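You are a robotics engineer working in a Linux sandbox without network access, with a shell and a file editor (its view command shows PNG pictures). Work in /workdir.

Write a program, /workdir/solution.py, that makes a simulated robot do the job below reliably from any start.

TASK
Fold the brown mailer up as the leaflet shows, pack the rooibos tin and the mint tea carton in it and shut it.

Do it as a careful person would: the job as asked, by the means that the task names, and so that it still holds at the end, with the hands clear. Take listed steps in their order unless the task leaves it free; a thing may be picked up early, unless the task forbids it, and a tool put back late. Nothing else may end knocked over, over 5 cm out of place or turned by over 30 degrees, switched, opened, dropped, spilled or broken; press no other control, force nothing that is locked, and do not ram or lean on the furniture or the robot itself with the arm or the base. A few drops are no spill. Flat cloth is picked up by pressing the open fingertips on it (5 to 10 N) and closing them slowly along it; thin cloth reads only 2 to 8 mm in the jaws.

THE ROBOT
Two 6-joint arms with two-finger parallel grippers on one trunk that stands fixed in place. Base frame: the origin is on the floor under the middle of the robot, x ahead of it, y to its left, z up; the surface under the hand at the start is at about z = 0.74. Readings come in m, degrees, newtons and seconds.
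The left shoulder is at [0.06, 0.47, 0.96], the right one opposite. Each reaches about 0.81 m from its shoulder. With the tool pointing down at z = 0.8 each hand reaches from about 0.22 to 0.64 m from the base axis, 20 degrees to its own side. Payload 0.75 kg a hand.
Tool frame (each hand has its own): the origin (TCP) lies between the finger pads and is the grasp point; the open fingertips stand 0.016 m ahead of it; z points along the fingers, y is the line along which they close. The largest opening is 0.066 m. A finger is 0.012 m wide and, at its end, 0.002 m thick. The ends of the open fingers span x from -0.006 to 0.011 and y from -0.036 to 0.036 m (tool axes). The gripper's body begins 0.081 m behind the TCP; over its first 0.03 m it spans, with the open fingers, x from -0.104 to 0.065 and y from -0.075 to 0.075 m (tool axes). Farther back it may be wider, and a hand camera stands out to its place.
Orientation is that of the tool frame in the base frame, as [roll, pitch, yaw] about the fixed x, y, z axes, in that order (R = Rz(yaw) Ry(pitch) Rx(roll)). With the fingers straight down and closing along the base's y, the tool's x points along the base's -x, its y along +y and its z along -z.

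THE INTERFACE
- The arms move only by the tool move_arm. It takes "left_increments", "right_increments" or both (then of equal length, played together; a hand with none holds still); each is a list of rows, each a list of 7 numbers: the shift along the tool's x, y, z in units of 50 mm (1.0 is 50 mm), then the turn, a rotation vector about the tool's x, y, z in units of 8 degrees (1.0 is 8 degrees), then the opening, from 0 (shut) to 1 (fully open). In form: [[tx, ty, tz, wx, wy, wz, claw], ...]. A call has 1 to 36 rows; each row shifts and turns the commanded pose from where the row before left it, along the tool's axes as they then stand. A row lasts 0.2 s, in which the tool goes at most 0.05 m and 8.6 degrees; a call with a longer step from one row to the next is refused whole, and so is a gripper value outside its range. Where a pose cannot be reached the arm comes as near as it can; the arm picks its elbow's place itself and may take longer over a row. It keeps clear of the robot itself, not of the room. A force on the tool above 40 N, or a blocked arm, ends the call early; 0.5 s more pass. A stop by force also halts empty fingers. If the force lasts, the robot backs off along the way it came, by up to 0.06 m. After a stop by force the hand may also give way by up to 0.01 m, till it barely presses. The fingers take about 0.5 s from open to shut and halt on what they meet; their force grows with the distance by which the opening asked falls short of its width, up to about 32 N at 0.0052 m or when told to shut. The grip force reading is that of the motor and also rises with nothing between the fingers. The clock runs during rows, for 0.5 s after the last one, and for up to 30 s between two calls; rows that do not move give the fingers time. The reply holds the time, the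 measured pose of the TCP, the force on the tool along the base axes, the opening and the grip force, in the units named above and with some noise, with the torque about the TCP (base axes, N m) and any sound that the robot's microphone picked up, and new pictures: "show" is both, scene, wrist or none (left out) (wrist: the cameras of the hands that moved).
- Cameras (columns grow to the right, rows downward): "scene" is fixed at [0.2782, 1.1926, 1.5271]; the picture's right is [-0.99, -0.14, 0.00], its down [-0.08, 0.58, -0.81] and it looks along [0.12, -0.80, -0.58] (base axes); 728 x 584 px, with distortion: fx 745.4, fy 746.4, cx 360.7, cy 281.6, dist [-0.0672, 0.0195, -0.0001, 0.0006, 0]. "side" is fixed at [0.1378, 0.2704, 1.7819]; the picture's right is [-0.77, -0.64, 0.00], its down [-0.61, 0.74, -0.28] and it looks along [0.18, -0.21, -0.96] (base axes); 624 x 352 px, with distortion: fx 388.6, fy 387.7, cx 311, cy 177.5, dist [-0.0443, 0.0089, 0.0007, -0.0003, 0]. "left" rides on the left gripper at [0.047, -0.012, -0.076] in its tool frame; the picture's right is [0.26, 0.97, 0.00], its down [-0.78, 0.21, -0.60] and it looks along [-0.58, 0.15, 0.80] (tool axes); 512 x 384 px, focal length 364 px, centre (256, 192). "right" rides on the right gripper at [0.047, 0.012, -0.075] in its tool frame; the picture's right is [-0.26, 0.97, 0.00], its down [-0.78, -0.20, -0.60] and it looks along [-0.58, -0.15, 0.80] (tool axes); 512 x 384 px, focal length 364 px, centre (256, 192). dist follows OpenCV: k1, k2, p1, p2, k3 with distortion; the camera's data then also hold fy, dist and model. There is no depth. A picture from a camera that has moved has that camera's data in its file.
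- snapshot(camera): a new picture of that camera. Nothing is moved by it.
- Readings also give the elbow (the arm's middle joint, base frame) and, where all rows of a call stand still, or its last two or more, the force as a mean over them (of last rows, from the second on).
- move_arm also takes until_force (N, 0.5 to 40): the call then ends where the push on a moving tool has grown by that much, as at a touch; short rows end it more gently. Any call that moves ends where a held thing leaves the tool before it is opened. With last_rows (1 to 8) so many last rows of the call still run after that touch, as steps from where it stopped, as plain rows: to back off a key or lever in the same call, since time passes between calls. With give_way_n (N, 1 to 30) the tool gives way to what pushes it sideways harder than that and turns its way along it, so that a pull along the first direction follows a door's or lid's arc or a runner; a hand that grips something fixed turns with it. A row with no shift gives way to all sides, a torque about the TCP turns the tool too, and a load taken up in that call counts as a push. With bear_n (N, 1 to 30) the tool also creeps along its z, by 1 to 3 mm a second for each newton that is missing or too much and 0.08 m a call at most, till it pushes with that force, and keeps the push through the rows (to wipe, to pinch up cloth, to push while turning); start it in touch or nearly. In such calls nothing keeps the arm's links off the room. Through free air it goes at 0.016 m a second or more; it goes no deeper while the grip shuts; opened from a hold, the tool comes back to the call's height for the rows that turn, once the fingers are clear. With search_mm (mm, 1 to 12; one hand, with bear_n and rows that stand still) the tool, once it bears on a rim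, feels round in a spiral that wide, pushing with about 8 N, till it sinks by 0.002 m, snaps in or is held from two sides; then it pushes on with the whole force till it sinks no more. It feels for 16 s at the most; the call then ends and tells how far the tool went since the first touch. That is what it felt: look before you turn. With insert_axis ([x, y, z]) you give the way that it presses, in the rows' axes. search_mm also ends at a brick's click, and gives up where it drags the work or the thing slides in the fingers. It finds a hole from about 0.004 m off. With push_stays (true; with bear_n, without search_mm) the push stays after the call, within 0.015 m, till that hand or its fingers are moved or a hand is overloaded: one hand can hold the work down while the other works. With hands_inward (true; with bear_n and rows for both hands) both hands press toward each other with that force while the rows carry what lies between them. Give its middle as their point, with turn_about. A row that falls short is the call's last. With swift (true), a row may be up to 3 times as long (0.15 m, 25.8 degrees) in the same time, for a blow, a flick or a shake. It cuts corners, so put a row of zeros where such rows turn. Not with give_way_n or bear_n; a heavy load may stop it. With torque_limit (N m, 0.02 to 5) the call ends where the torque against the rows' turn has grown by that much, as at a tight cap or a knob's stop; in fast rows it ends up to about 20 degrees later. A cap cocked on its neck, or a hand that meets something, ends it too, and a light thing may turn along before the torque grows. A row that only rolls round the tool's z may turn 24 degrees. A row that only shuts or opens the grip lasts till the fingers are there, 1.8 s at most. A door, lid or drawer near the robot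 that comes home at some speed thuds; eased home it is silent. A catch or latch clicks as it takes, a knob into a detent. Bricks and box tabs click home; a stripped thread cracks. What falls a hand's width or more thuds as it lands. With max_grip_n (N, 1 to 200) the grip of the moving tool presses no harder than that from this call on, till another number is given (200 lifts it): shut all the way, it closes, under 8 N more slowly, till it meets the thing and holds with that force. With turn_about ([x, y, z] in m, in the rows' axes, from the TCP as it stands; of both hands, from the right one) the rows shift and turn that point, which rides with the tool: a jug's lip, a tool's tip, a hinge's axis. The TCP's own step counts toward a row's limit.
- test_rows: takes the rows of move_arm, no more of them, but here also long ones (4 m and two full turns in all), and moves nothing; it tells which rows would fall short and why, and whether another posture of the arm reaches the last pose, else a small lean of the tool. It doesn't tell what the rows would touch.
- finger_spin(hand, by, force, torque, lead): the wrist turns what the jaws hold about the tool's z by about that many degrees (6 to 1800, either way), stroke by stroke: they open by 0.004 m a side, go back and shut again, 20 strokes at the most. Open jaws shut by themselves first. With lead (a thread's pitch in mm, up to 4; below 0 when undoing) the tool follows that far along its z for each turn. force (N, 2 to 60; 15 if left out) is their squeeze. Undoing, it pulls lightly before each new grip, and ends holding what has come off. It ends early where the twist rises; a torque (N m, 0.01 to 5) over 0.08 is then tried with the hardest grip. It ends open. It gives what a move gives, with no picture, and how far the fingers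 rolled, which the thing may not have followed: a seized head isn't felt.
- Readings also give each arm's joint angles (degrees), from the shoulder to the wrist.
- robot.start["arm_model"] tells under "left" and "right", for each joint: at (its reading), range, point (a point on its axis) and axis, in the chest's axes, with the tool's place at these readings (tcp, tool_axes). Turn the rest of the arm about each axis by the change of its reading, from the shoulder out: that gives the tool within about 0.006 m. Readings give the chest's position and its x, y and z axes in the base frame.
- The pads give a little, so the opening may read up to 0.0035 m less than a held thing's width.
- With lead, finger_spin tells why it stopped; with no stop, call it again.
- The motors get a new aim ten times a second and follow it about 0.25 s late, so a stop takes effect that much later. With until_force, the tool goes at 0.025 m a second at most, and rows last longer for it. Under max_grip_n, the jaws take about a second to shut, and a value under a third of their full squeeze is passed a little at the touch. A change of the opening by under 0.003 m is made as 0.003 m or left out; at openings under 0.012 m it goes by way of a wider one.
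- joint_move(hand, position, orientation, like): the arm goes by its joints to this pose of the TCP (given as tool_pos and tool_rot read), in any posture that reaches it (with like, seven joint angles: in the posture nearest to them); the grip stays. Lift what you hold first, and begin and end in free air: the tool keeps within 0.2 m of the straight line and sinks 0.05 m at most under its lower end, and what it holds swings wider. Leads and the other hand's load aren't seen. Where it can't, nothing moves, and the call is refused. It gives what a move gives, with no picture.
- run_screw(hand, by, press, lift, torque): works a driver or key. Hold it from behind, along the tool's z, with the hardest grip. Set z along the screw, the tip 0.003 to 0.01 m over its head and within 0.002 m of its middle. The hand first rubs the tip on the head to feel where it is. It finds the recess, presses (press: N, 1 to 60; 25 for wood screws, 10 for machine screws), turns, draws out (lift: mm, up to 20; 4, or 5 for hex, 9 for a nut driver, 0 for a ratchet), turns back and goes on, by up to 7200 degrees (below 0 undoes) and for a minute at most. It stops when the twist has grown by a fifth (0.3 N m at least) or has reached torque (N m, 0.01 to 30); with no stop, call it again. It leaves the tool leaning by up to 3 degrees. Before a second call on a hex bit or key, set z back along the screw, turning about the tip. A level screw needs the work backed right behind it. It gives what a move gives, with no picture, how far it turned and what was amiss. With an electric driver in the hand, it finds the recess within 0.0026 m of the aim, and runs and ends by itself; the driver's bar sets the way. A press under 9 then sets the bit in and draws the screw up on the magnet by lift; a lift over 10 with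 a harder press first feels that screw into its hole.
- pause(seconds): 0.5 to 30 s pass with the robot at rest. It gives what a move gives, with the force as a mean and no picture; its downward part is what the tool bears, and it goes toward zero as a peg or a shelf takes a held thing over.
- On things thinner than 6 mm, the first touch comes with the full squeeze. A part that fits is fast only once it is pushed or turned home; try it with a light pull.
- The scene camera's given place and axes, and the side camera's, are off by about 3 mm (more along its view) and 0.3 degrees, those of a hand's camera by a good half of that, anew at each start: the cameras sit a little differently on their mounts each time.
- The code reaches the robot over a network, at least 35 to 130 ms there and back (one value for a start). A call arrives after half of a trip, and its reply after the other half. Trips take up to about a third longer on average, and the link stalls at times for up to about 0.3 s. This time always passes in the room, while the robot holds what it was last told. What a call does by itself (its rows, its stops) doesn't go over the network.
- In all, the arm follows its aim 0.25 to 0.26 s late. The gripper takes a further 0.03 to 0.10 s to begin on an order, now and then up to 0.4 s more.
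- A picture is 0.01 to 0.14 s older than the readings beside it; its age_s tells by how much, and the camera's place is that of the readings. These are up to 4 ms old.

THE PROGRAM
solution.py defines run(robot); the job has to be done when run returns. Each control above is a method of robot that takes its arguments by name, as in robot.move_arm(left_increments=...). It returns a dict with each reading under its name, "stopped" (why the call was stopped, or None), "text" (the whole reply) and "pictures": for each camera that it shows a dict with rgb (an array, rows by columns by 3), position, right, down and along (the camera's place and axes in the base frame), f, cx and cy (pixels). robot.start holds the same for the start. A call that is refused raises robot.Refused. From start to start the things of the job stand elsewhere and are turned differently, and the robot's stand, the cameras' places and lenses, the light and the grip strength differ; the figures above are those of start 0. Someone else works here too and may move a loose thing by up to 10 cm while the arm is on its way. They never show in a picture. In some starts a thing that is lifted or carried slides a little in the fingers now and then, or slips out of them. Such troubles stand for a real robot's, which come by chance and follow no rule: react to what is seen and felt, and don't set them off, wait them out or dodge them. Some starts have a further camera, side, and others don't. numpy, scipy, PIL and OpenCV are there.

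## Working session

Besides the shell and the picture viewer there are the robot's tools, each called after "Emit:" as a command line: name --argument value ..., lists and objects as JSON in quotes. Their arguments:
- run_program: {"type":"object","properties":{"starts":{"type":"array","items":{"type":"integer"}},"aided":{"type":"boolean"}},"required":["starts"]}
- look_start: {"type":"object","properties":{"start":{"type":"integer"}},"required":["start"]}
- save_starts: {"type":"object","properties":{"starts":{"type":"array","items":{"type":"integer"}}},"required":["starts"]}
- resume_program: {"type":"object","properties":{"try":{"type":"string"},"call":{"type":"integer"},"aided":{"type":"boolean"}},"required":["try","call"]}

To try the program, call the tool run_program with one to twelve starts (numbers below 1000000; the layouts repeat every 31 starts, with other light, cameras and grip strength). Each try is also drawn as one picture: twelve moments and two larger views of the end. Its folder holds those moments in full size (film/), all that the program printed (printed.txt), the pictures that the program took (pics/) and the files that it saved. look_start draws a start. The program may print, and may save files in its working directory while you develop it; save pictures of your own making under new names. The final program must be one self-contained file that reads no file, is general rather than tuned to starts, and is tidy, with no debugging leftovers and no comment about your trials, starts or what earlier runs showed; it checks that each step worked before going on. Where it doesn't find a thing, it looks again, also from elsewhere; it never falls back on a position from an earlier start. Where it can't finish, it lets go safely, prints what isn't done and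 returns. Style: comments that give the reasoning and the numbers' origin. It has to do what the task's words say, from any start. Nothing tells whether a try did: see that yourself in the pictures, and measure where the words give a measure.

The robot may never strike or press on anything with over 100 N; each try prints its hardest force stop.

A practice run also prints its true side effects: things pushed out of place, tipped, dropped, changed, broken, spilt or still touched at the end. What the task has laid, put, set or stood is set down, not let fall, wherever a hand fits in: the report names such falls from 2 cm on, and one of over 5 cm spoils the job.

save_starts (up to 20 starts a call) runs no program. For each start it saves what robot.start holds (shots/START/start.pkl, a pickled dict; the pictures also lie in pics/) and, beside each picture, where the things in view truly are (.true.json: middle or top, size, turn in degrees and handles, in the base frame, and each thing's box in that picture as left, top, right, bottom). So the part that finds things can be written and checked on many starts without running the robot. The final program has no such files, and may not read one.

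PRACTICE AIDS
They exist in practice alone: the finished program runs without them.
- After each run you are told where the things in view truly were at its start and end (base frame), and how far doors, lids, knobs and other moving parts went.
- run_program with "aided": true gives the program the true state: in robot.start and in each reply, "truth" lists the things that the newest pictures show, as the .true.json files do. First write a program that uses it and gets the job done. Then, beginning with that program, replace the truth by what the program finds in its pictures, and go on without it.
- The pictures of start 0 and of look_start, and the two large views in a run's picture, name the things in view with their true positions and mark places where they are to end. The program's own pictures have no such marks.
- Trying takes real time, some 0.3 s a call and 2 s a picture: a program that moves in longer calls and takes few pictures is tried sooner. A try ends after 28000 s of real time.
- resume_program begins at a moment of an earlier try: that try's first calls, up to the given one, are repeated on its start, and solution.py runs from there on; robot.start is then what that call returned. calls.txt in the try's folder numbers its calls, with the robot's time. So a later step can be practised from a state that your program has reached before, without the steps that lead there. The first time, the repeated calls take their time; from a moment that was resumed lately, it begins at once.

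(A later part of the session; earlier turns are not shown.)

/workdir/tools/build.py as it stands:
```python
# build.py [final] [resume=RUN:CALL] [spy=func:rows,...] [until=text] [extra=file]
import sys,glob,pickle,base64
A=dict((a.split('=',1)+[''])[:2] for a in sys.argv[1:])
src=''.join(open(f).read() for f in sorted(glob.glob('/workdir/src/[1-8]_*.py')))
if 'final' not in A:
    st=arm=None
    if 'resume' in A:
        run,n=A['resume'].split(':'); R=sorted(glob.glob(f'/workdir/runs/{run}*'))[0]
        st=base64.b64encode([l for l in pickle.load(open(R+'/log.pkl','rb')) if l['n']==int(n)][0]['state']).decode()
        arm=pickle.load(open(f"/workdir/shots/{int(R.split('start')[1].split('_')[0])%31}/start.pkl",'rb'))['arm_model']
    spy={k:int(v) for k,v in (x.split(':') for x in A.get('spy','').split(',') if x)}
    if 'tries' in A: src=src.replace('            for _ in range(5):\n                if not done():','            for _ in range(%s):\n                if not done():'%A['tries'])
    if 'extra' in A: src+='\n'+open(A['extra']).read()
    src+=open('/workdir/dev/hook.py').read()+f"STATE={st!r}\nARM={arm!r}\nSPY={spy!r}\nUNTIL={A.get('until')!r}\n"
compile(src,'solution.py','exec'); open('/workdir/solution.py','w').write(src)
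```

Emit:
run_program --starts '[167,700014,700095,700049,700048,700094,700031,620009,700025,700097]' --aided true

```text
start 167: the program ran to its end; ended at 892 s after 351 calls; force stops 0; side effects: none; picture: runs/109_start167/film.png
truly, at the start (base frame, m): brown mailer middle [0.324, -0.135, 0.741], turned -124.0 degrees; rooibos tin middle [0.475, 0.134, 0.749], turned 116.0 degrees; brown mailer inside top [0.327, -0.137, 0.743], turned -124.0 degrees; mint tea carton middle [0.32, -0.421, 0.749], turned -47.0 degrees; brown mailer right back ear middle [0.329, -0.283, 0.741], turned to 0.0 degrees (shut 90.0, open 0.0); brown mailer right lid wing middle [0.407, -0.324, 0.741], turned to 0.0 degrees (shut 90.0, open 0.0); brown mailer right inner wall middle [0.213, -0.3, 0.741], turned to 0.0 degrees (shut 90.0, open 0.0); brown mailer right wall top middle [0.232, -0.272, 0.741], turned to 0.0 degrees (shut 90.0, open 0.0); brown mailer right outer wall middle [0.251, -0.243, 0.741], turned to -0.0 degrees (shut 90.0, open 0.0); brown mailer left front ear middle [0.319, 0.013, 0.741], turned to -0.0 degrees (shut 90.0, open 0.0); brown mailer front wall middle [0.251, -0.086, 0.741], turned to 0.0 degrees (shut 90.0, open 0.0); brown mailer left outer wall middle [0.396, -0.027, 0.741], turned to -0.0 degrees (shut 90.0, open 0.0); brown mailer left wall top middle [0.416, 0.002, 0.741], turned to 0.0 degrees (shut 90.0, open 0.0); brown mailer back wall middle [0.397, -0.184, 0.741], turned to -0.0 degrees (shut 90.0, open 0.0); brown mailer left inner wall middle [0.435, 0.03, 0.741], turned to 0.0 degrees (shut 90.0, open 0.0); brown mailer lid middle [0.468, -0.232, 0.741], turned to -0.0 degrees (shut 90.0, open 0.0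)
truly, at the end (base frame, m): brown mailer middle [0.357, -0.004, 0.741], turned -87.0 degrees; rooibos tin middle [0.356, 0.03, 0.752], turned -178.0 degrees; brown mailer inside top [0.361, -0.004, 0.743], turned -87.0 degrees; mint tea carton middle [0.364, -0.043, 0.752], turned -176.0 degrees; brown mailer right wall top middle [0.362, -0.099, 0.805], turned to 80.0 degrees (shut 90.0, open 0.0); brown mailer left wall top middle [0.353, 0.091, 0.805], turned to 81.4 degrees (shut 90.0, open 0.0); brown mailer right outer wall middle [0.362, -0.103, 0.773], turned to 89.6 degrees (shut 90.0, open 0.0); brown mailer right inner wall middle [0.362, -0.095, 0.775], turned to 99.2 degrees (shut 90.0, open 0.0); brown mailer right back ear middle [0.393, -0.098, 0.771], turned to 89.5 degrees (shut 90.0, open 0.0); brown mailer left outer wall middle [0.353, 0.094, 0.773], turned to 89.6 degrees (shut 90.0, open 0.0); brown mailer right front ear middle [0.33, -0.101, 0.772], turned to 89.5 degrees (shut 90.0, open 0.0); brown mailer left back ear middle [0.384, 0.092, 0.771], turned to 89.5 degrees (shut 90.0, open 0.0); brown mailer right lid wing middle [0.362, -0.088, 0.779], turned to 97.9 degrees (shut 90.0, open 0.0); brown mailer left inner wall middle [0.353, 0.087, 0.775], turned to 97.9 degrees (shut 90.0, open 0.0); brown mailer left lid wing middle [0.355, 0.079, 0.779], turned to 98.3 degrees (shut 90.0, open 0.0); brown mailer left front ear middle [0.321, 0.089, 0.772], turned to 89.5 degrees (shut 90.0, open 0.0)
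truly, parts that move: brown mailer right back ear turns from 90 (shut) to 0 (open) degrees: 0 at the start, -13.3 to 172 on the way, 89.5 at the end; brown mailer right lid wing turns from 90 (shut) to 0 (open) degrees: 0 at the start, -0.1 to 172 on the way, 97.9 at the end; brown mailer right inner wall turns from 90 (shut) to 0 (open) degrees: 0 at the start, -0.1 to 109.6 on the way, 99.2 at the end; brown mailer right wall top turns from 90 (shut) to 0 (open) degrees: 0 at the start, -1.1 to 82.4 on the way, 80 at the end; brown mailer right outer wall turns from 90 (shut) to 0 (open) degrees: -0 at the start, -0 to 90.7 on the way, 89.6 at the end; brown mailer left front ear turns from 90 (shut) to 0 (open) degrees: -0 at the start, -35.4 to 172 on the way, 89.5 at the end; brown mailer front wall turns from 90 (shut) to 0 (open) degrees: 0 at the start, 0 to 148.7 on the way, 89.3 at the end; brown mailer left outer wall turns from 90 (shut) to 0 (open) degrees: -0 at the start, -0.1 to 90.6 on the way, 89.6 at the end

start 700014: the program ran to its end; ended at 861 s after 336 calls; force stops 0; side effects: none; picture: runs/109_start700014/film.png
truly, at the start (base frame, m): brown mailer middle [0.276, -0.098, 0.741], turned -118.0 degrees; rooibos tin middle [0.405, 0.172, 0.749], turned -31.0 degrees; brown mailer inside top [0.28, -0.1, 0.743], turned -118.0 degrees; mint tea carton middle [0.392, -0.418, 0.749], turned 130.0 degrees; brown mailer left outer wall middle [0.338, 0.016, 0.741], turned to -0.0 degrees (shut 90.0, open 0.0); brown mailer left wall top middle [0.355, 0.047, 0.741], turned to 0.0 degrees (shut 90.0, open 0.0); brown mailer left back ear middle [0.409, -0.034, 0.741], turned to 0.0 degrees (shut 90.0, open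 0.0); brown mailer left inner wall middle [0.371, 0.077, 0.741], turned to 0.0 degrees (shut 90.0, open 0.0); brown mailer left front ear middle [0.257, 0.049, 0.741], turned to -0.0 degrees (shut 90.0, open 0.0); brown mailer right lid wing middle [0.377, -0.278, 0.741], turned to 0.0 degrees (shut 90.0, open 0.0); brown mailer back wall middle [0.354, -0.14, 0.741], turned to -0.0 degrees (shut 90.0, open 0.0); brown mailer left lid wing middle [0.482, -0.084, 0.741], turned to 0.0 degrees (shut 90.0, open 0.0); brown mailer front wall middle [0.199, -0.056, 0.741], turned to 0.0 degrees (shut 90.0, open 0.0); brown mailer right back ear middle [0.295, -0.245, 0.741], turned to 0.0 degrees (shut 90.0, open 0.0); brown mailer lid middle [0.43, -0.181, 0.741], turned to -0.0 degrees (shut 90.0, open 0.0); thick post middle [0.305, -0.648, 0.808], turned -90.0 degrees
truly, at the end (base frame, m): brown mailer middle [0.38, -0.004, 0.741], turned -93.0 degrees; rooibos tin middle [0.387, 0.031, 0.752], turned 178.0 degrees; brown mailer inside top [0.384, -0.004, 0.743], turned -93.0 degrees; mint tea carton middle [0.385, -0.043, 0.752], turned 179.0 degrees; brown mailer right wall top middle [0.375, -0.099, 0.805], turned to 82.3 degrees (shut 90.0, open 0.0); brown mailer left wall top middle [0.386, 0.091, 0.805], turned to 86.3 degrees (shut 90.0, open 0.0); brown mailer right outer wall middle [0.375, -0.102, 0.773], turned to 89.6 degrees (shut 90.0, open 0.0); brown mailer right back ear middle [0.406, -0.101, 0.771], turned to 89.5 degrees (shut 90.0, open 0.0); brown mailer left outer wall middle [0.386, 0.094, 0.773], turned to 89.6 degrees (shut 90.0, open 0.0); brown mailer right inner wall middle [0.375, -0.095, 0.774], turned to 97.0 degrees (shut 90.0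, open 0.0); brown mailer left front ear middle [0.354, 0.093, 0.772], turned to 89.5 degrees (shut 90.0, open 0.0); brown mailer right lid wing middle [0.377, -0.088, 0.779], turned to 98.2 degrees (shut 90.0, open 0.0); brown mailer left inner wall middle [0.385, 0.087, 0.774], turned to 93.0 degrees (shut 90.0, open 0.0); brown mailer left back ear middle [0.416, 0.089, 0.771], turned to 89.5 degrees (shut 90.0, open 0.0); brown mailer left lid wing middle [0.386, 0.08, 0.779], turned to 98.1 degrees (shut 90.0, open 0.0); brown mailer lid middle [0.381, -0.004, 0.802], turned to 91.5 degrees (shut 90.0, open 0.0)
truly, parts that move: brown mailer left outer wall turns from 90 (shut) to 0 (open) degrees: -0 at the start, -0 to 90.6 on the way, 89.6 at the end; brown mailer left wall top turns from 90 (shut) to 0 (open) degrees: 0 at the start, -0.1 to 97.9 on the way, 86.3 at the end; brown mailer left back ear turns from 90 (shut) to 0 (open) degrees: 0 at the start, -23.7 to 172 on the way, 89.5 at the end; brown mailer left inner wall turns from 90 (shut) to 0 (open) degrees: 0 at the start, 0 to 104 on the way, 93 at the end; brown mailer left front ear turns from 90 (shut) to 0 (open) degrees: -0 at the start, -51.9 to 172 on the way, 89.5 at the end; brown mailer right lid wing turns from 90 (shut) to 0 (open) degrees: 0 at the start, -0.2 to 172 on the way, 98.2 at the end; brown mailer back wall turns from 90 (shut) to 0 (open) degrees: -0 at the start, -0.1 to 146.3 on the way, 90.9 at the end; brown mailer left lid wing turns from 90 (shut) to 0 (open) degrees: 0 at the start, -17.8 to 172 on the way, 98.1 at the end

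start 700095: the program ran to its end; ended at 871 s after 336 calls; force stops 0; side effects: none; picture: runs/109_start700095/film.png
truly, at the start (base frame, m): brown mailer middle [0.292, -0.039, 0.741], turned -72.0 degrees; rooibos tin middle [0.452, 0.313, 0.749], turned -122.0 degrees; brown mailer inside top [0.295, -0.038, 0.743], turned -72.0 degrees; mint tea carton middle [0.443, -0.437, 0.749], turned 72.0 degrees; brown mailer right wall top middle [0.343, -0.196, 0.741], turned to 0.0 degrees (shut 90.0, open 0.0); brown mailer right inner wall middle [0.353, -0.228, 0.741], turned to 0.0 degrees (shut 90.0, open 0.0); brown mailer right outer wall middle [0.332, -0.163, 0.741], turned to -0.0 degrees (shut 90.0, open 0.0); brown mailer right back ear middle [0.411, -0.126, 0.741], turned to 0.0 degrees (shut 90.0, open 0.0); brown mailer right front ear middle [0.246, -0.18, 0.741], turned to -0.0 degrees (shut 90.0, open 0.0); brown mailer left back ear middle [0.337, 0.102, 0.741], turned to 0.0 degrees (shut 90.0, open 0.0); brown mailer right lid wing middle [0.492, -0.09, 0.741], turned to 0.0 degrees (shut 90.0, open 0.0); brown mailer left outer wall middle [0.252, 0.085, 0.741], turned to -0.0 degrees (shut 90.0, open 0.0); brown mailer left lid wing middle [0.424, 0.12, 0.741], turned to 0.0 degrees (shut 90.0, open 0.0); brown mailer left wall top middle [0.241, 0.118, 0.741], turned to 0.0 degrees (shut 90.0, open 0.0); brown mailer back wall middle [0.376, -0.012, 0.741], turned to -0.0 degrees (shut 90.0, open 0.0); brown mailer left inner wall middle [0.23, 0.15, 0.741], turned to 0.0 degrees (shut 90.0, open 0.0)
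truly, at the end (base frame, m): brown mailer middle [0.372, -0.003, 0.741], turned -92.0 degrees; rooibos tin middle [0.381, 0.033, 0.752], turned -2.0 degrees; brown mailer inside top [0.376, -0.004, 0.743], turned -92.0 degrees; mint tea carton middle [0.373, -0.042, 0.752], turned -1.0 degrees; brown mailer right wall top middle [0.368, -0.099, 0.805], turned to 80.4 degrees (shut 90.0, open 0.0); brown mailer left wall top middle [0.376, 0.092, 0.805], turned to 81.2 degrees (shut 90.0, open 0.0); brown mailer right outer wall middle [0.368, -0.102, 0.773], turned to 89.6 degrees (shut 90.0, open 0.0); brown mailer right back ear middle [0.399, -0.1, 0.771], turned to 89.5 degrees (shut 90.0, open 0.0); brown mailer right inner wall middle [0.369, -0.095, 0.775], turned to 98.9 degrees (shut 90.0, open 0.0); brown mailer left outer wall middle [0.376, 0.095, 0.773], turned to 89.6 degrees (shut 90.0, open 0.0); brown mailer right front ear middle [0.337, -0.097, 0.772], turned to 89.5 degrees (shut 90.0, open 0.0); brown mailer right lid wing middle [0.37, -0.087, 0.779], turned to 98.0 degrees (shut 90.0, open 0.0); brown mailer left front ear middle [0.344, 0.093, 0.772], turned to 89.5 degrees (shut 90.0, open 0.0); brown mailer left inner wall middle [0.376, 0.088, 0.775], turned to 98.1 degrees (shut 90.0, open 0.0); brown mailer left back ear middle [0.407, 0.09, 0.771], turned to 89.5 degrees (shut 90.0, open 0.0); brown mailer left lid wing middle [0.377, 0.08, 0.779], turned to 97.8 degrees (shut 90.0, open 0.0)
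truly, parts that move: brown mailer right wall top turns from 90 (shut) to 0 (open) degrees: 0 at the start, -0.1 to 90.1 on the way, 80.4 at the end; brown mailer right inner wall turns from 90 (shut) to 0 (open) degrees: 0 at the start, 0 to 108.1 on the way, 98.9 at the end; brown mailer right outer wall turns from 90 (shut) to 0 (open) degrees: -0 at the start, -0.1 to 91 on the way, 89.6 at the end; brown mailer right back ear turns from 90 (shut) to 0 (open) degrees: 0 at the start, -14.6 to 172 on the way, 89.5 at the end; brown mailer right front ear turns from 90 (shut) to 0 (open) degrees: -0 at the start, -44 to 172 on the way, 89.5 at the end; brown mailer left back ear turns from 90 (shut) to 0 (open) degrees: 0 at the start, -28.3 to 172 on the way, 89.5 at the end; brown mailer right lid wing turns from 90 (shut) to 0 (open) degrees: 0 at the start, -0.4 to 172 on the way, 98 at the end; brown mailer left outer wall turns from 90 (shut) to 0 (open) degrees: -0 at the start, -0 to 90.6 on the way, 89.6 at the end

start 700049: the program ran to its end; ended at 908 s after 346 calls; force stops 0; side effects: none; picture: runs/109_start700049/film.png
truly, at the start (base frame, m): brown mailer middle [0.33, 0.035, 0.741], turned -118.0 degrees; rooibos tin middle [0.23, 0.249, 0.749], turned 11.0 degrees; brown mailer inside top [0.333, 0.033, 0.743], turned -118.0 degrees; mint tea carton middle [0.245, -0.286, 0.749], turned 89.0 degrees; brown mailer left front ear middle [0.31, 0.181, 0.741], turned to -0.0 degrees (shut 90.0, open 0.0); brown mailer right back ear middle [0.349, -0.112, 0.741], turned to 0.0 degrees (shut 90.0, open 0.0); brown mailer left outer wall middle [0.391, 0.149, 0.741], turned to -0.0 degrees (shut 90.0, open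 0.0); brown mailer left wall top middle [0.407, 0.18, 0.741], turned to 0.0 degrees (shut 90.0, open 0.0); brown mailer right outer wall middle [0.268, -0.08, 0.741], turned to -0.0 degrees (shut 90.0, open 0.0); brown mailer right wall top middle [0.252, -0.111, 0.741], turned to 0.0 degrees (shut 90.0, open 0.0); brown mailer front wall middle [0.252, 0.076, 0.741], turned to 0.0 degrees (shut 90.0, open 0.0); brown mailer right lid wing middle [0.432, -0.145, 0.741], turned to 0.0 degrees (shut 90.0, open 0.0); brown mailer left inner wall middle [0.424, 0.21, 0.741], turned to 0.0 degrees (shut 90.0, open 0.0); brown mailer right inner wall middle [0.236, -0.141, 0.741], turned to 0.0 degrees (shut 90.0, open 0.0); brown mailer back wall middle [0.407, -0.007, 0.741], turned to -0.0 degrees (shut 90.0, open 0.0); brown mailer left back ear middle [0.463, 0.1, 0.741], turned to 0.0 degrees (shut 90.0, open 0.0)
truly, at the end (base frame, m): brown mailer middle [0.385, -0.003, 0.741], turned -93.0 degrees; rooibos tin middle [0.393, 0.033, 0.752], turned 178.0 degrees; brown mailer inside top [0.389, -0.004, 0.743], turned -93.0 degrees; mint tea carton middle [0.39, -0.041, 0.752], turned 177.0 degrees; brown mailer right wall top middle [0.38, -0.098, 0.805], turned to 81.1 degrees (shut 90.0, open 0.0); brown mailer left wall top middle [0.391, 0.092, 0.805], turned to 81.8 degrees (shut 90.0, open 0.0); brown mailer right outer wall middle [0.38, -0.102, 0.773], turned to 89.6 degrees (shut 90.0, open 0.0); brown mailer right back ear middle [0.411, -0.1, 0.771], turned to 89.5 degrees (shut 90.0, open 0.0); brown mailer left outer wall middle [0.391, 0.095, 0.773], turned to 89.6 degrees (shut 90.0, open 0.0); brown mailer right inner wall middle [0.381, -0.095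, 0.775], turned to 98.1 degrees (shut 90.0, open 0.0); brown mailer left front ear middle [0.359, 0.093, 0.772], turned to 89.5 degrees (shut 90.0, open 0.0); brown mailer right front ear middle [0.349, -0.097, 0.772], turned to 89.5 degrees (shut 90.0, open 0.0); brown mailer left inner wall middle [0.39, 0.088, 0.774], turned to 97.5 degrees (shut 90.0, open 0.0); brown mailer right lid wing middle [0.382, -0.087, 0.779], turned to 98.3 degrees (shut 90.0, open 0.0); brown mailer left back ear middle [0.421, 0.09, 0.771], turned to 89.5 degrees (shut 90.0, open 0.0); brown mailer left lid wing middle [0.391, 0.08, 0.779], turned to 98.1 degrees (shut 90.0, open 0.0)
truly, parts that move: brown mailer left front ear turns from 90 (shut) to 0 (open) degrees: -0 at the start, -33.9 to 172 on the way, 89.5 at the end; brown mailer right back ear turns from 90 (shut) to 0 (open) degrees: 0 at the start, -14.4 to 172 on the way, 89.5 at the end; brown mailer left outer wall turns from 90 (shut) to 0 (open) degrees: -0 at the start, -0.1 to 90.6 on the way, 89.6 at the end; brown mailer left wall top turns from 90 (shut) to 0 (open) degrees: 0 at the start, -0.2 to 98 on the way, 81.8 at the end; brown mailer right outer wall turns from 90 (shut) to 0 (open) degrees: -0 at the start, -0.1 to 90.9 on the way, 89.6 at the end; brown mailer right wall top turns from 90 (shut) to 0 (open) degrees: 0 at the start, -0.1 to 97.4 on the way, 81.1 at the end; brown mailer front wall turns from 90 (shut) to 0 (open) degrees: 0 at the start, 0 to 148.4 on the way, 89.4 at the end; brown mailer right lid wing turns from 90 (shut) to 0 (open) degrees: 0 at the start, -0.2 to 172 on the way, 98.3 at the end

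start 700048: the program ran to its end; ended at 894 s after 330 calls; force stops 0; side effects: none; picture: runs/109_start700048/film.png
truly, at the start (base frame, m): brown mailer middle [0.307, -0.007, 0.741], turned -73.0 degrees; rooibos tin middle [0.368, 0.352, 0.749], turned 49.0 degrees; brown mailer inside top [0.31, -0.006, 0.743], turned -73.0 degrees; mint tea carton middle [0.287, -0.315, 0.749], turned 172.0 degrees; brown mailer left lid wing middle [0.441, 0.15, 0.741], turned to 0.0 degrees (shut 90.0, open 0.0); brown mailer left back ear middle [0.354, 0.133, 0.741], turned to 0.0 degrees (shut 90.0, open 0.0); brown mailer right outer wall middle [0.345, -0.131, 0.741], turned to -0.0 degrees (shut 90.0, open 0.0); brown mailer right wall top middle [0.355, -0.165, 0.741], turned to 0.0 degrees (shut 90.0, open 0.0); brown mailer right inner wall middle [0.365, -0.197, 0.741], turned to 0.0 degrees (shut 90.0, open 0.0); brown mailer right front ear middle [0.259, -0.147, 0.741], turned to -0.0 degrees (shut 90.0, open 0.0); brown mailer right back ear middle [0.425, -0.096, 0.741], turned to 0.0 degrees (shut 90.0, open 0.0); brown mailer left wall top middle [0.258, 0.15, 0.741], turned to 0.0 degrees (shut 90.0, open 0.0); brown mailer left inner wall middle [0.248, 0.183, 0.741], turned to 0.0 degrees (shut 90.0, open 0.0); brown mailer lid middle [0.473, 0.044, 0.741], turned to -0.0 degrees (shut 90.0, open 0.0); brown mailer left outer wall middle [0.268, 0.117, 0.741], turned to -0.0 degrees (shut 90.0, open 0.0); brown mailer front wall middle [0.223, -0.033, 0.741], turned to 0.0 degrees (shut 90.0, open 0.0)
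truly, at the end (base frame, m): brown mailer middle [0.38, -0.003, 0.741], turned -92.0 degrees; rooibos tin middle [0.385, 0.03, 0.752], turned -1.0 degrees; brown mailer inside top [0.384, -0.003, 0.743], turned -92.0 degrees; mint tea carton middle [0.386, -0.042, 0.752], turned -1.0 degrees; brown mailer right wall top middle [0.376, -0.098, 0.805], turned to 86.4 degrees (shut 90.0, open 0.0); brown mailer left wall top middle [0.383, 0.092, 0.805], turned to 88.4 degrees (shut 90.0, open 0.0); brown mailer right outer wall middle [0.376, -0.101, 0.773], turned to 89.6 degrees (shut 90.0, open 0.0); brown mailer left outer wall middle [0.383, 0.096, 0.773], turned to 89.6 degrees (shut 90.0, open 0.0); brown mailer right back ear middle [0.407, -0.099, 0.771], turned to 89.5 degrees (shut 90.0, open 0.0); brown mailer right inner wall middle [0.376, -0.094, 0.774], turned to 92.9 degrees (shut 90.0, open 0.0); brown mailer right front ear middle [0.344, -0.097, 0.772], turned to 89.5 degrees (shut 90.0, open 0.0); brown mailer left front ear middle [0.352, 0.093, 0.772], turned to 89.5 degrees (shut 90.0, open 0.0); brown mailer left inner wall middle [0.383, 0.089, 0.774], turned to 90.9 degrees (shut 90.0, open 0.0); brown mailer right lid wing middle [0.378, -0.086, 0.779], turned to 98.1 degrees (shut 90.0, open 0.0); brown mailer left back ear middle [0.414, 0.091, 0.771], turned to 89.5 degrees (shut 90.0, open 0.0); brown mailer left lid wing middle [0.384, 0.081, 0.779], turned to 97.2 degrees (shut 90.0, open 0.0)
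truly, parts that move: brown mailer left lid wing turns from 90 (shut) to 0 (open) degrees: 0 at the start, -17.3 to 172 on the way, 97.2 at the end; brown mailer left back ear turns from 90 (shut) to 0 (open) degrees: 0 at the start, -25.9 to 172 on the way, 89.5 at the end; brown mailer right outer wall turns from 90 (shut) to 0 (open) degrees: -0 at the start, -0.1 to 90.9 on the way, 89.6 at the end; brown mailer right wall top turns from 90 (shut) to 0 (open) degrees: 0 at the start, -0.1 to 98.3 on the way, 86.4 at the end; brown mailer right inner wall turns from 90 (shut) to 0 (open) degrees: 0 at the start, -0.1 to 109.9 on the way, 92.9 at the end; brown mailer right front ear turns from 90 (shut) to 0 (open) degrees: -0 at the start, -33.1 to 172 on the way, 89.5 at the end; brown mailer right back ear turns from 90 (shut) to 0 (open) degrees: 0 at the start, -13.2 to 172 on the way, 89.5 at the end; brown mailer left wall top turns from 90 (shut) to 0 (open) degrees: 0 at the start, -0.1 to 98.9 on the way, 88.4 at the end

start 700094: the program ran to its end; ended at 905 s after 366 calls; force stops 0; side effects: none; picture: runs/109_start700094/film.png
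truly, at the start (base frame, m): brown mailer middle [0.324, -0.055, 0.741], turned -96.0 degrees; rooibos tin middle [0.338, 0.246, 0.749], turned -173.0 degrees; brown mailer inside top [0.328, -0.055, 0.743], turned -96.0 degrees; mint tea carton middle [0.456, -0.327, 0.749], turned -73.0 degrees; brown mailer left outer wall middle [0.336, 0.075, 0.741], turned to -0.0 degrees (shut 90.0, open 0.0); brown mailer left wall top middle [0.34, 0.109, 0.741], turned to 0.0 degrees (shut 90.0, open 0.0); brown mailer left inner wall middle [0.343, 0.143, 0.741], turned to 0.0 degrees (shut 90.0, open 0.0); brown mailer left back ear middle [0.421, 0.056, 0.741], turned to 0.0 degrees (shut 90.0, open 0.0); brown mailer left front ear middle [0.249, 0.073, 0.741], turned to -0.0 degrees (shut 90.0, open 0.0); brown mailer back wall middle [0.411, -0.063, 0.741], turned to -0.0 degrees (shut 90.0, open 0.0); brown mailer right outer wall middle [0.311, -0.184, 0.741], turned to -0.0 degrees (shut 90.0, open 0.0); brown mailer left lid wing middle [0.508, 0.038, 0.741], turned to 0.0 degrees (shut 90.0, open 0.0); brown mailer front wall middle [0.236, -0.046, 0.741], turned to 0.0 degrees (shut 90.0, open 0.0); brown mailer right wall top middle [0.308, -0.219, 0.741], turned to 0.0 degrees (shut 90.0, open 0.0); brown mailer right inner wall middle [0.304, -0.253, 0.741], turned to 0.0 degrees (shut 90.0, open 0.0); brown mailer right front ear middle [0.226, -0.166, 0.741], turned to -0.0 degrees (shut 90.0, open 0.0)
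truly, at the end (base frame, m): brown mailer middle [0.371, -0.005, 0.741], turned -93.0 degrees; rooibos tin middle [0.377, 0.031, 0.752], turned -3.0 degrees; brown mailer inside top [0.375, -0.005, 0.743], turned -93.0 degrees; mint tea carton middle [0.376, -0.043, 0.752], turned 179.0 degrees; brown mailer right wall top middle [0.367, -0.1, 0.805], turned to 80.9 degrees (shut 90.0, open 0.0); brown mailer left wall top middle [0.375, 0.09, 0.805], turned to 81.1 degrees (shut 90.0, open 0.0); brown mailer right outer wall middle [0.366, -0.104, 0.773], turned to 89.6 degrees (shut 90.0, open 0.0); brown mailer right back ear middle [0.397, -0.102, 0.771], turned to 89.5 degrees (shut 90.0, open 0.0); brown mailer right inner wall middle [0.367, -0.096, 0.775], turned to 98.3 degrees (shut 90.0, open 0.0); brown mailer left outer wall middle [0.375, 0.093, 0.773], turned to 89.6 degrees (shut 90.0, open 0.0); brown mailer right front ear middle [0.335, -0.099, 0.772], turned to 89.5 degrees (shut 90.0, open 0.0); brown mailer right lid wing middle [0.368, -0.089, 0.779], turned to 97.9 degrees (shut 90.0, open 0.0); brown mailer left front ear middle [0.343, 0.091, 0.772], turned to 89.5 degrees (shut 90.0, open 0.0); brown mailer left inner wall middle [0.375, 0.086, 0.775], turned to 98.2 degrees (shut 90.0, open 0.0); brown mailer left back ear middle [0.406, 0.089, 0.771], turned to 89.5 degrees (shut 90.0, open 0.0); brown mailer left lid wing middle [0.376, 0.078, 0.779], turned to 98.4 degrees (shut 90.0, open 0.0)
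truly, parts that move: brown mailer left outer wall turns from 90 (shut) to 0 (open) degrees: -0 at the start, -0.1 to 90.6 on the way, 89.6 at the end; brown mailer left wall top turns from 90 (shut) to 0 (open) degrees: 0 at the start, -0.1 to 98.6 on the way, 81.1 at the end; brown mailer left inner wall turns from 90 (shut) to 0 (open) degrees: 0 at the start, 0 to 105.5 on the way, 98.2 at the end; brown mailer left back ear turns from 90 (shut) to 0 (open) degrees: 0 at the start, -27.7 to 172 on the way, 89.5 at the end; brown mailer left front ear turns from 90 (shut) to 0 (open) degrees: -0 at the start, -34 to 172 on the way, 89.5 at the end; brown mailer back wall turns from 90 (shut) to 0 (open) degrees: -0 at the start, -0.1 to 147.6 on the way, 90.9 at the end; brown mailer right outer wall turns from 90 (shut) to 0 (open) degrees: -0 at the start, -0.1 to 90.8 on the way, 89.6 at the end; brown mailer left lid wing turns from 90 (shut) to 0 (open) degrees: 0 at the start, -15.4 to 172 on the way, 98.4 at the end

start 700031: the program ran to its end; ended at 896 s after 340 calls; force stops 0; side effects: none; picture: runs/109_start700031/film.png
truly, at the start (base frame, m): brown mailer middle [0.354, 0.12, 0.741], turned -69.0 degrees; rooibos tin middle [0.436, 0.439, 0.749], turned 22.0 degrees; brown mailer inside top [0.358, 0.122, 0.743], turned -69.0 degrees; mint tea carton middle [0.393, -0.224, 0.749], turned 28.0 degrees; brown mailer left back ear middle [0.393, 0.263, 0.741], turned to 0.0 degrees (shut 90.0, open 0.0); brown mailer left lid wing middle [0.478, 0.286, 0.741], turned to 0.0 degrees (shut 90.0, open 0.0); brown mailer left outer wall middle [0.308, 0.242, 0.741], turned to -0.0 degrees (shut 90.0, open 0.0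); brown mailer left wall top middle [0.296, 0.274, 0.741], turned to 0.0 degrees (shut 90.0, open 0.0); brown mailer left inner wall middle [0.283, 0.306, 0.741], turned to 0.0 degrees (shut 90.0, open 0.0); brown mailer back wall middle [0.437, 0.152, 0.741], turned to -0.0 degrees (shut 90.0, open 0.0); brown mailer lid middle [0.517, 0.182, 0.741], turned to -0.0 degrees (shut 90.0, open 0.0); brown mailer right front ear middle [0.316, -0.023, 0.741], turned to -0.0 degrees (shut 90.0, open 0.0); brown mailer left front ear middle [0.231, 0.202, 0.741], turned to -0.0 degrees (shut 90.0, open 0.0); brown mailer tuck flap middle [0.595, 0.212, 0.741], turned to -0.0 degrees (shut 90.0, open 0.0); brown mailer front wall middle [0.272, 0.089, 0.741], turned to 0.0 degrees (shut 90.0, open 0.0); brown mailer right outer wall middle [0.401, -0.001, 0.741], turned to -0.0 degrees (shut 90.0, open 0.0)
truly, at the end (base frame, m): brown mailer middle [0.381, 0.004, 0.741], turned -90.0 degrees; rooibos tin middle [0.385, 0.035, 0.752], turned 1.0 degrees; brown mailer inside top [0.385, 0.004, 0.743], turned -90.0 degrees; mint tea carton middle [0.385, -0.038, 0.752], turned -178.0 degrees; brown mailer left wall top middle [0.381, 0.099, 0.804], turned to 90.7 degrees (shut 90.0, open 0.0); brown mailer right wall top middle [0.38, -0.092, 0.805], turned to 87.6 degrees (shut 90.0, open 0.0); brown mailer left outer wall middle [0.381, 0.102, 0.773], turned to 89.6 degrees (shut 90.0, open 0.0); brown mailer right outer wall middle [0.38, -0.095, 0.773], turned to 89.6 degrees (shut 90.0, open 0.0); brown mailer left inner wall middle [0.381, 0.095, 0.773], turned to 88.6 degrees (shut 90.0, open 0.0); brown mailer left back ear middle [0.412, 0.098, 0.771], turned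 to 89.5 degrees (shut 90.0, open 0.0); brown mailer left front ear middle [0.349, 0.099, 0.772], turned to 89.5 degrees (shut 90.0, open 0.0); brown mailer right inner wall middle [0.38, -0.088, 0.774], turned to 91.7 degrees (shut 90.0, open 0.0); brown mailer right back ear middle [0.411, -0.092, 0.771], turned to 89.5 degrees (shut 90.0, open 0.0); brown mailer left lid wing middle [0.382, 0.087, 0.779], turned to 99.0 degrees (shut 90.0, open 0.0); brown mailer right front ear middle [0.348, -0.091, 0.772], turned to 89.5 degrees (shut 90.0, open 0.0); brown mailer right lid wing middle [0.381, -0.08, 0.779], turned to 98.2 degrees (shut 90.0, open 0.0)
truly, parts that move: brown mailer left back ear turns from 90 (shut) to 0 (open) degrees: 0 at the start, -27.8 to 172 on the way, 89.5 at the end; brown mailer left lid wing turns from 90 (shut) to 0 (open) degrees: 0 at the start, -17.4 to 172 on the way, 99 at the end; brown mailer left outer wall turns from 90 (shut) to 0 (open) degrees: -0 at the start, -0 to 90.6 on the way, 89.6 at the end; brown mailer left wall top turns from 90 (shut) to 0 (open) degrees: 0 at the start, -0.2 to 97.8 on the way, 90.7 at the end; brown mailer left inner wall turns from 90 (shut) to 0 (open) degrees: 0 at the start, 0 to 105.6 on the way, 88.6 at the end; brown mailer back wall turns from 90 (shut) to 0 (open) degrees: -0 at the start, -0.1 to 148.2 on the way, 90.9 at the end; brown mailer lid turns from 90 (shut) to 0 (open) degrees: -0 at the start, -7.5 to 91.5 on the way, 91.5 at the end; brown mailer right front ear turns from 90 (shut) to 0 (open) degrees: -0 at the start, -43.2 to 172 on the way, 89.5 at the end

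start 620009: the program ran to its end; ended at 911 s after 342 calls; force stops 0; side effects: none; picture: runs/109_start620009/film.png
truly, at the start (base frame, m): brown mailer middle [0.299, -0.002, 0.741], turned -82.0 degrees; rooibos tin middle [0.412, 0.345, 0.749], turned 14.0 degrees; brown mailer inside top [0.303, -0.001, 0.743], turned -82.0 degrees; mint tea carton middle [0.445, -0.3, 0.749], turned 177.0 degrees; brown mailer right wall top middle [0.321, -0.165, 0.741], turned to 0.0 degrees (shut 90.0, open 0.0); brown mailer right outer wall middle [0.316, -0.13, 0.741], turned to -0.0 degrees (shut 90.0, open 0.0); brown mailer right inner wall middle [0.326, -0.199, 0.741], turned to 0.0 degrees (shut 90.0, open 0.0); brown mailer left back ear middle [0.369, 0.129, 0.741], turned to 0.0 degrees (shut 90.0, open 0.0); brown mailer left outer wall middle [0.282, 0.127, 0.741], turned to -0.0 degrees (shut 90.0, open 0.0); brown mailer right front ear middle [0.229, -0.132, 0.741], turned to -0.0 degrees (shut 90.0, open 0.0); brown mailer right back ear middle [0.401, -0.109, 0.741], turned to 0.0 degrees (shut 90.0, open 0.0); brown mailer left wall top middle [0.277, 0.162, 0.741], turned to 0.0 degrees (shut 90.0, open 0.0); brown mailer left inner wall middle [0.272, 0.196, 0.741], turned to 0.0 degrees (shut 90.0, open 0.0); brown mailer back wall middle [0.386, 0.01, 0.741], turned to -0.0 degrees (shut 90.0, open 0.0); brown mailer left lid wing middle [0.458, 0.131, 0.741], turned to 0.0 degrees (shut 90.0, open 0.0); brown mailer left front ear middle [0.197, 0.106, 0.741], turned to -0.0 degrees (shut 90.0, open 0.0)
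truly, at the end (base frame, m): brown mailer middle [0.366, -0.01, 0.741], turned -93.0 degrees; rooibos tin middle [0.374, 0.024, 0.752], turned -2.0 degrees; brown mailer inside top [0.37, -0.01, 0.743], turned -93.0 degrees; mint tea carton middle [0.371, -0.048, 0.752], turned 179.0 degrees; brown mailer right wall top middle [0.362, -0.105, 0.805], turned to 80.7 degrees (shut 90.0, open 0.0); brown mailer right outer wall middle [0.361, -0.108, 0.773], turned to 89.6 degrees (shut 90.0, open 0.0); brown mailer left wall top middle [0.371, 0.085, 0.805], turned to 80.9 degrees (shut 90.0, open 0.0); brown mailer right back ear middle [0.393, -0.107, 0.771], turned to 89.5 degrees (shut 90.0, open 0.0); brown mailer right inner wall middle [0.362, -0.101, 0.775], turned to 98.6 degrees (shut 90.0, open 0.0); brown mailer right lid wing middle [0.363, -0.094, 0.779], turned to 97.1 degrees (shut 90.0, open 0.0); brown mailer right front ear middle [0.33, -0.103, 0.772], turned to 89.5 degrees (shut 90.0, open 0.0); brown mailer left outer wall middle [0.371, 0.088, 0.773], turned to 89.6 degrees (shut 90.0, open 0.0); brown mailer left front ear middle [0.339, 0.087, 0.772], turned to 89.5 degrees (shut 90.0, open 0.0); brown mailer left inner wall middle [0.371, 0.081, 0.775], turned to 98.4 degrees (shut 90.0, open 0.0); brown mailer left lid wing middle [0.372, 0.077, 0.779], turned to 89.8 degrees (shut 90.0, open 0.0); brown mailer left back ear middle [0.402, 0.083, 0.771], turned to 89.5 degrees (shut 90.0, open 0.0)
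truly, parts that move: brown mailer right wall top turns from 90 (shut) to 0 (open) degrees: 0 at the start, -1.7 to 97.2 on the way, 80.7 at the end; brown mailer right outer wall turns from 90 (shut) to 0 (open) degrees: -0 at the start, -0 to 90.8 on the way, 89.6 at the end; brown mailer right inner wall turns from 90 (shut) to 0 (open) degrees: 0 at the start, -0.1 to 104.6 on the way, 98.6 at the end; brown mailer left back ear turns from 90 (shut) to 0 (open) degrees: 0 at the start, -27.8 to 166.9 on the way, 89.5 at the end; brown mailer left outer wall turns from 90 (shut) to 0 (open) degrees: -0 at the start, -0.1 to 90.5 on the way, 89.6 at the end; brown mailer right front ear turns from 90 (shut) to 0 (open) degrees: -0 at the start, -40.1 to 172 on the way, 89.5 at the end; brown mailer right back ear turns from 90 (shut) to 0 (open) degrees: 0 at the start, -13.4 to 172 on the way, 89.5 at the end; brown mailer left wall top turns from 90 (shut) to 0 (open) degrees: 0 at the start, -0.2 to 98.4 on the way, 80.9 at the end

start 700025: the program ran to its end; ended at 883 s after 334 calls; force stops 0; side effects: none; picture: runs/109_start700025/film.png
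truly, at the start (base frame, m): brown mailer middle [0.299, 0.041, 0.741], turned -121.0 degrees; rooibos tin middle [0.253, 0.346, 0.749], turned 160.0 degrees; brown mailer inside top [0.302, 0.039, 0.743], turned -121.0 degrees; mint tea carton middle [0.378, -0.339, 0.749], turned -125.0 degrees; brown mailer left inner wall middle [0.401, 0.212, 0.741], turned to 0.0 degrees (shut 90.0, open 0.0); brown mailer left wall top middle [0.384, 0.183, 0.741], turned to 0.0 degrees (shut 90.0, open 0.0); brown mailer left outer wall middle [0.366, 0.153, 0.741], turned to -0.0 degrees (shut 90.0, open 0.0); brown mailer left front ear middle [0.286, 0.189, 0.741], turned to -0.0 degrees (shut 90.0, open 0.0); brown mailer left back ear middle [0.435, 0.1, 0.741], turned to 0.0 degrees (shut 90.0, open 0.0); brown mailer right back ear middle [0.311, -0.106, 0.741], turned to 0.0 degrees (shut 90.0, open 0.0); brown mailer right outer wall middle [0.231, -0.07, 0.741], turned to -0.0 degrees (shut 90.0, open 0.0); brown mailer right wall top middle [0.213, -0.1, 0.741], turned to 0.0 degrees (shut 90.0, open 0.0); brown mailer right inner wall middle [0.196, -0.129, 0.741], turned to 0.0 degrees (shut 90.0, open 0.0); brown mailer right lid wing middle [0.391, -0.143, 0.741], turned to 0.0 degrees (shut 90.0, open 0.0); brown mailer right front ear middle [0.162, -0.017, 0.741], turned to -0.0 degrees (shut 90.0, open 0.0); brown mailer back wall middle [0.374, -0.004, 0.741], turned to -0.0 degrees (shut 90.0, open 0.0)
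truly, at the end (base frame, m): brown mailer middle [0.372, 0.0, 0.741], turned -90.0 degrees; rooibos tin middle [0.376, 0.035, 0.752], turned 1.0 degrees; brown mailer inside top [0.376, 0.0, 0.743], turned -90.0 degrees; mint tea carton middle [0.377, -0.036, 0.752], turned -179.0 degrees; brown mailer right wall top middle [0.373, -0.095, 0.805], turned to 80.6 degrees (shut 90.0, open 0.0); brown mailer left wall top middle [0.372, 0.095, 0.805], turned to 82.1 degrees (shut 90.0, open 0.0); brown mailer right outer wall middle [0.373, -0.099, 0.773], turned to 89.6 degrees (shut 90.0, open 0.0); brown mailer right back ear middle [0.403, -0.095, 0.771], turned to 89.5 degrees (shut 90.0, open 0.0); brown mailer right inner wall middle [0.373, -0.091, 0.775], turned to 98.7 degrees (shut 90.0, open 0.0); brown mailer left outer wall middle [0.372, 0.098, 0.773], turned to 89.6 degrees (shut 90.0, open 0.0); brown mailer right front ear middle [0.341, -0.095, 0.772], turned to 89.5 degrees (shut 90.0, open 0.0); brown mailer right lid wing middle [0.374, -0.084, 0.779], turned to 98.3 degrees (shut 90.0, open 0.0); brown mailer left inner wall middle [0.372, 0.091, 0.774], turned to 97.2 degrees (shut 90.0, open 0.0); brown mailer left front ear middle [0.34, 0.095, 0.772], turned to 89.5 degrees (shut 90.0, open 0.0); brown mailer left back ear middle [0.403, 0.095, 0.771], turned to 89.5 degrees (shut 90.0, open 0.0); brown mailer left lid wing middle [0.373, 0.084, 0.779], turned to 98.1 degrees (shut 90.0, open 0.0)
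truly, parts that move: brown mailer left inner wall turns from 90 (shut) to 0 (open) degrees: 0 at the start, -0.1 to 106.6 on the way, 97.2 at the end; brown mailer left wall top turns from 90 (shut) to 0 (open) degrees: 0 at the start, -0.2 to 98.7 on the way, 82.1 at the end; brown mailer left outer wall turns from 90 (shut) to 0 (open) degrees: -0 at the start, -0.1 to 90.6 on the way, 89.6 at the end; brown mailer left front ear turns from 90 (shut) to 0 (open) degrees: -0 at the start, -27.9 to 172 on the way, 89.5 at the end; brown mailer left back ear turns from 90 (shut) to 0 (open) degrees: 0 at the start, -22.9 to 172 on the way, 89.5 at the end; brown mailer right back ear turns from 90 (shut) to 0 (open) degrees: 0 at the start, -11.1 to 172 on the way, 89.5 at the end; brown mailer right outer wall turns from 90 (shut) to 0 (open) degrees: -0 at the start, -0.1 to 91.1 on the way, 89.6 at the end; brown mailer right wall top turns from 90 (shut) to 0 (open) degrees: 0 at the start, -1.4 to 93.3 on the way, 80.6 at the end

start 700097: the program ran to its end; ended at 853 s after 325 calls; force stops 0; side effects: none; picture: runs/109_start700097/film.png
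truly, at the start (base frame, m): brown mailer middle [0.327, -0.025, 0.741], turned -120.0 degrees; rooibos tin middle [0.235, 0.39, 0.749], turned -20.0 degrees; brown mailer inside top [0.331, -0.027, 0.743], turned -120.0 degrees; mint tea carton middle [0.335, -0.406, 0.749], turned -157.0 degrees; brown mailer left inner wall middle [0.427, 0.148, 0.741], turned to 0.0 degrees (shut 90.0, open 0.0); brown mailer left wall top middle [0.41, 0.118, 0.741], turned to 0.0 degrees (shut 90.0, open 0.0); brown mailer left front ear middle [0.312, 0.123, 0.741], turned to -0.0 degrees (shut 90.0, open 0.0); brown mailer left outer wall middle [0.392, 0.088, 0.741], turned to -0.0 degrees (shut 90.0, open 0.0); brown mailer right back ear middle [0.342, -0.172, 0.741], turned to 0.0 degrees (shut 90.0, open 0.0); brown mailer right lid wing middle [0.423, -0.208, 0.741], turned to 0.0 degrees (shut 90.0, open 0.0); brown mailer left back ear middle [0.462, 0.036, 0.741], turned to 0.0 degrees (shut 90.0, open 0.0); brown mailer back wall middle [0.403, -0.069, 0.741], turned to -0.0 degrees (shut 90.0, open 0.0); brown mailer lid middle [0.478, -0.112, 0.741], turned to -0.0 degrees (shut 90.0, open 0.0); brown mailer right outer wall middle [0.262, -0.137, 0.741], turned to -0.0 degrees (shut 90.0, open 0.0); brown mailer right wall top middle [0.245, -0.167, 0.741], turned to 0.0 degrees (shut 90.0, open 0.0); brown mailer front wall middle [0.251, 0.019, 0.741], turned to 0.0 degrees (shut 90.0, open 0.0)
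truly, at the end (base frame, m): brown mailer middle [0.377, 0.006, 0.741], turned -87.0 degrees; rooibos tin middle [0.382, 0.041, 0.752], turned -177.0 degrees; brown mailer inside top [0.381, 0.007, 0.743], turned -87.0 degrees; mint tea carton middle [0.383, -0.033, 0.752], turned 4.0 degrees; brown mailer left wall top middle [0.372, 0.101, 0.805], turned to 82.7 degrees (shut 90.0, open 0.0); brown mailer right wall top middle [0.382, -0.089, 0.805], turned to 81.4 degrees (shut 90.0, open 0.0); brown mailer left outer wall middle [0.372, 0.105, 0.773], turned to 89.6 degrees (shut 90.0, open 0.0); brown mailer left back ear middle [0.403, 0.103, 0.771], turned to 89.5 degrees (shut 90.0, open 0.0); brown mailer left inner wall middle [0.372, 0.098, 0.774], turned to 96.6 degrees (shut 90.0, open 0.0); brown mailer right outer wall middle [0.382, -0.092, 0.773], turned to 89.6 degrees (shut 90.0, open 0.0); brown mailer left front ear middle [0.34, 0.1, 0.772], turned to 89.5 degrees (shut 90.0, open 0.0); brown mailer left lid wing middle [0.374, 0.09, 0.779], turned to 98.0 degrees (shut 90.0, open 0.0); brown mailer right front ear middle [0.35, -0.09, 0.772], turned to 89.5 degrees (shut 90.0, open 0.0); brown mailer right inner wall middle [0.382, -0.085, 0.775], turned to 97.8 degrees (shut 90.0, open 0.0); brown mailer right back ear middle [0.413, -0.087, 0.771], turned to 89.5 degrees (shut 90.0, open 0.0); brown mailer right lid wing middle [0.383, -0.077, 0.779], turned to 98.4 degrees (shut 90.0, open 0.0)
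truly, parts that move: brown mailer left inner wall turns from 90 (shut) to 0 (open) degrees: 0 at the start, 0 to 104.7 on the way, 96.6 at the end; brown mailer left wall top turns from 90 (shut) to 0 (open) degrees: 0 at the start, -0.1 to 97 on the way, 82.7 at the end; brown mailer left front ear turns from 90 (shut) to 0 (open) degrees: -0 at the start, -35.4 to 172 on the way, 89.5 at the end; brown mailer left outer wall turns from 90 (shut) to 0 (open) degrees: -0 at the start, -0 to 90.6 on the way, 89.6 at the end; brown mailer right back ear turns from 90 (shut) to 0 (open) degrees: 0 at the start, -13.4 to 172 on the way, 89.5 at the end; brown mailer right lid wing turns from 90 (shut) to 0 (open) degrees: 0 at the start, -0.2 to 172 on the way, 98.4 at the end; brown mailer left back ear turns from 90 (shut) to 0 (open) degrees: 0 at the start, -27 to 172 on the way, 89.5 at the end; brown mailer back wall turns from 90 (shut) to 0 (open) degrees: -0 at the start, -0.1 to 147.4 on the way, 90.9 at the end
```

```bash
cd /workdir; for d in runs/109_*; do echo "$d $(grep -c '^==' $d/out.txt) attempts; $(grep -E '^trouble|FAILED|^done|^not done|EXC' $d/out.txt | cut -c1-110 | tr '\n' ';') $(grep 'look ok' $d/out.txt | tail -1 | cut -c1-110)"; done; python3 tools/build.py final && cp solution.py keep/final_110.py && rm -rf keep/src_110 && cp -r src keep/src_110 && diff keep/final_102.py solution.py; md5sum solution.py; grep -nE "open\(|truth|DEV|pickle" solution.py
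```

```text
runs/109_start167 15 attempts; done: the mailer is folded, packed and shut;   look ok le+ri+sc mis 0.00 2s box(357 -5 3) err(-0 -1 -0) lid=93 tuck=83
runs/109_start620009 15 attempts; done: the mailer is folded, packed and shut;   look ok le+ri+sc mis 0.00 1s box(366 -10 -3) err(-0 -0 0) lid=93 tuck=91
runs/109_start700014 15 attempts; done: the mailer is folded, packed and shut;   look ok le+ri+sc mis 0.00 2s box(381 -4 -3) err(1 0 -0) lid=94/92 tuck=90 Ltop=79/86 Linner=101/93
runs/109_start700025 15 attempts; done: the mailer is folded, packed and shut;   look ok le+ri+sc mis 0.00 1s box(372 -4 -0) err(-0 -4 -0) lid=94 tuck=88
runs/109_start700031 15 attempts; done: the mailer is folded, packed and shut;   look ok le+ri+sc mis 0.00 1s box(375 5 -0) err(-6 1 -0) lid=93 tuck=90 Ltop=78/91 Linner=101/89 Rtop=78/88 R
runs/109_start700048 15 attempts; done: the mailer is folded, packed and shut;   look ok le+ri+sc mis 0.00 2s box(372 -2 -2) err(-8 1 -0) lid=92 tuck=90 Ltop=79/88 Linner=101/91 Rtop=78/86 
runs/109_start700049 15 attempts; done: the mailer is folded, packed and shut;   look ok le+ri+sc mis 0.00 1s box(380 -4 -3) err(-5 -1 -0) lid=94 tuck=90 Lwing=92/98
runs/109_start700094 15 attempts; done: the mailer is folded, packed and shut;   look ok le+ri+sc mis 0.00 2s box(368 -4 -3) err(-3 1 0) lid=94 tuck=90
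runs/109_start700095 15 attempts; done: the mailer is folded, packed and shut;   look ok le+ri+sc mis 0.00 1s box(375 -5 -2) err(3 -2 -0) lid=93 tuck=90 Rwing=92/98
runs/109_start700097 15 attempts; done: the mailer is folded, packed and shut;   look ok le+ri+sc mis 0.00 2s box(373 6 3) err(-4 -0 0) lid=93 tuck=90 Lwing=93/98 Rwing=93/98
453a454,467
> def table_tint(colours):
>     """The table's colour and brightness in a picture.
> 
>     Whatever the cast, it is the least red of the colours that fill 3 % of the picture. (From the hands'
>     starting height the carton, which is greener still, fills half of that at most.)
>     """
>     counts, steps, _ = np.histogram2d(*colours[:, :2].T, 100, [(-0.5, 0.5)] * 2)
>     share = cv2.boxFilter(counts, -1, (7, 7), normalize=False) / len(colours)
>     tint = steps[np.argwhere(share >= min(0.03, share.max()))[0]]
>     for _ in range(4):  # from the fringe of that colour to its middle
>         tint = np.median(colours[(abs(colours[:, :2] - tint[:2]) < 0.07).all(1)], 0)
>     return tint
> 
> 
459c473
<     the carton near (-0.35, -0.37) and their pale labels near (0.16, 0.05).
---
>     the carton near (-0.35, -0.37) and their pale labels near (0.16, 0.05). Light is log(green) less the table's.
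465,473c479,486
<         self.light, self.red = logs[..., 1], logs[..., 0] - logs[..., 1]
<         colour = cv2.GaussianBlur(np.dstack([self.red, logs[..., 2] - logs[..., 1]]), (0, 0), 1.0)
<         r, b = colour.transpose(2, 0, 1)
<         greenish = (abs(r + 0.17) < 0.15) & (abs(r + b + 0.29) < 0.11) & (self.light > np.log(70))
<         if name not in tints and greenish.mean() > 0.03:
<             tints[name] = np.median(colour[greenish], 0)
<         r, b = (colour - tints.get(name, (-0.14, -0.12))).transpose(2, 0, 1)
<         self.card = (r > 0.19) & (r < 0.6) & (b < -0.08) & (b > -0.6) & (self.light > np.log(30))
<         self.table = (abs(r) < 0.085) & (abs(b) < 0.07) & (self.light > np.log(40))
---
>         ratios = logs[..., ::2] - logs[..., 1:2]
>         colours = np.dstack([cv2.GaussianBlur(ratios, (0, 0), 1.0), logs[..., 1]])
>         white = logs[..., 1] > np.log(245)  # clipped, and so without a true colour
>         if name not in tints:
>             tints[name] = table_tint(colours[~white])
>         (r, b, self.light), self.red = (colours - tints[name]).transpose(2, 0, 1), ratios[..., 0]
>         self.card = (r > 0.19) & (r < 0.6) & (b < -0.08) & (b > -0.6) & (self.light > np.log(0.23))
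>         self.table = (abs(r) < 0.085) & (abs(b) < 0.07) & (self.light > np.log(0.3)) & ~white
475c488
<         self.pale = (abs(r - 0.17) < 0.09) & (abs(b - 0.06) < 0.1) & (self.light > np.log(110))
---
>         self.pale = ((abs(r - 0.17) < 0.09) & (abs(b - 0.06) < 0.1) & (self.light > np.log(0.85))) | white
749,750c762,763
<             rise = np.nan_to_num(grey_at(0.7) - grey_at(-0.7)) * (grey_at(-3) < 90)  # the fingers are dark
<             found = rise.max(1) > 8
---
>             rise = np.nan_to_num(grey_at(0.7) - grey_at(-0.7)) * (grey_at(-3) < 0.7)  # the fingers are dark
>             found = rise.max(1) > 0.06
2014,2018c2027,2030
<     views = [bot.view(name, picture) for name, picture in bot.robot.start['pictures'].items()]
<     fixed = [view for view in views if view.name not in SIDES]
<     for view in views:
<         if view.name in SIDES:
<             world.fit_mount(view)
---
>     fixed = bot.snap(bot.fixed_cameras)
>     views = fixed + bot.snap(SIDES)
>     for view in views[-2:]:
>         world.fit_mount(view)
ab9a41d175fcf3380b046ba79fca1995  solution.py
```

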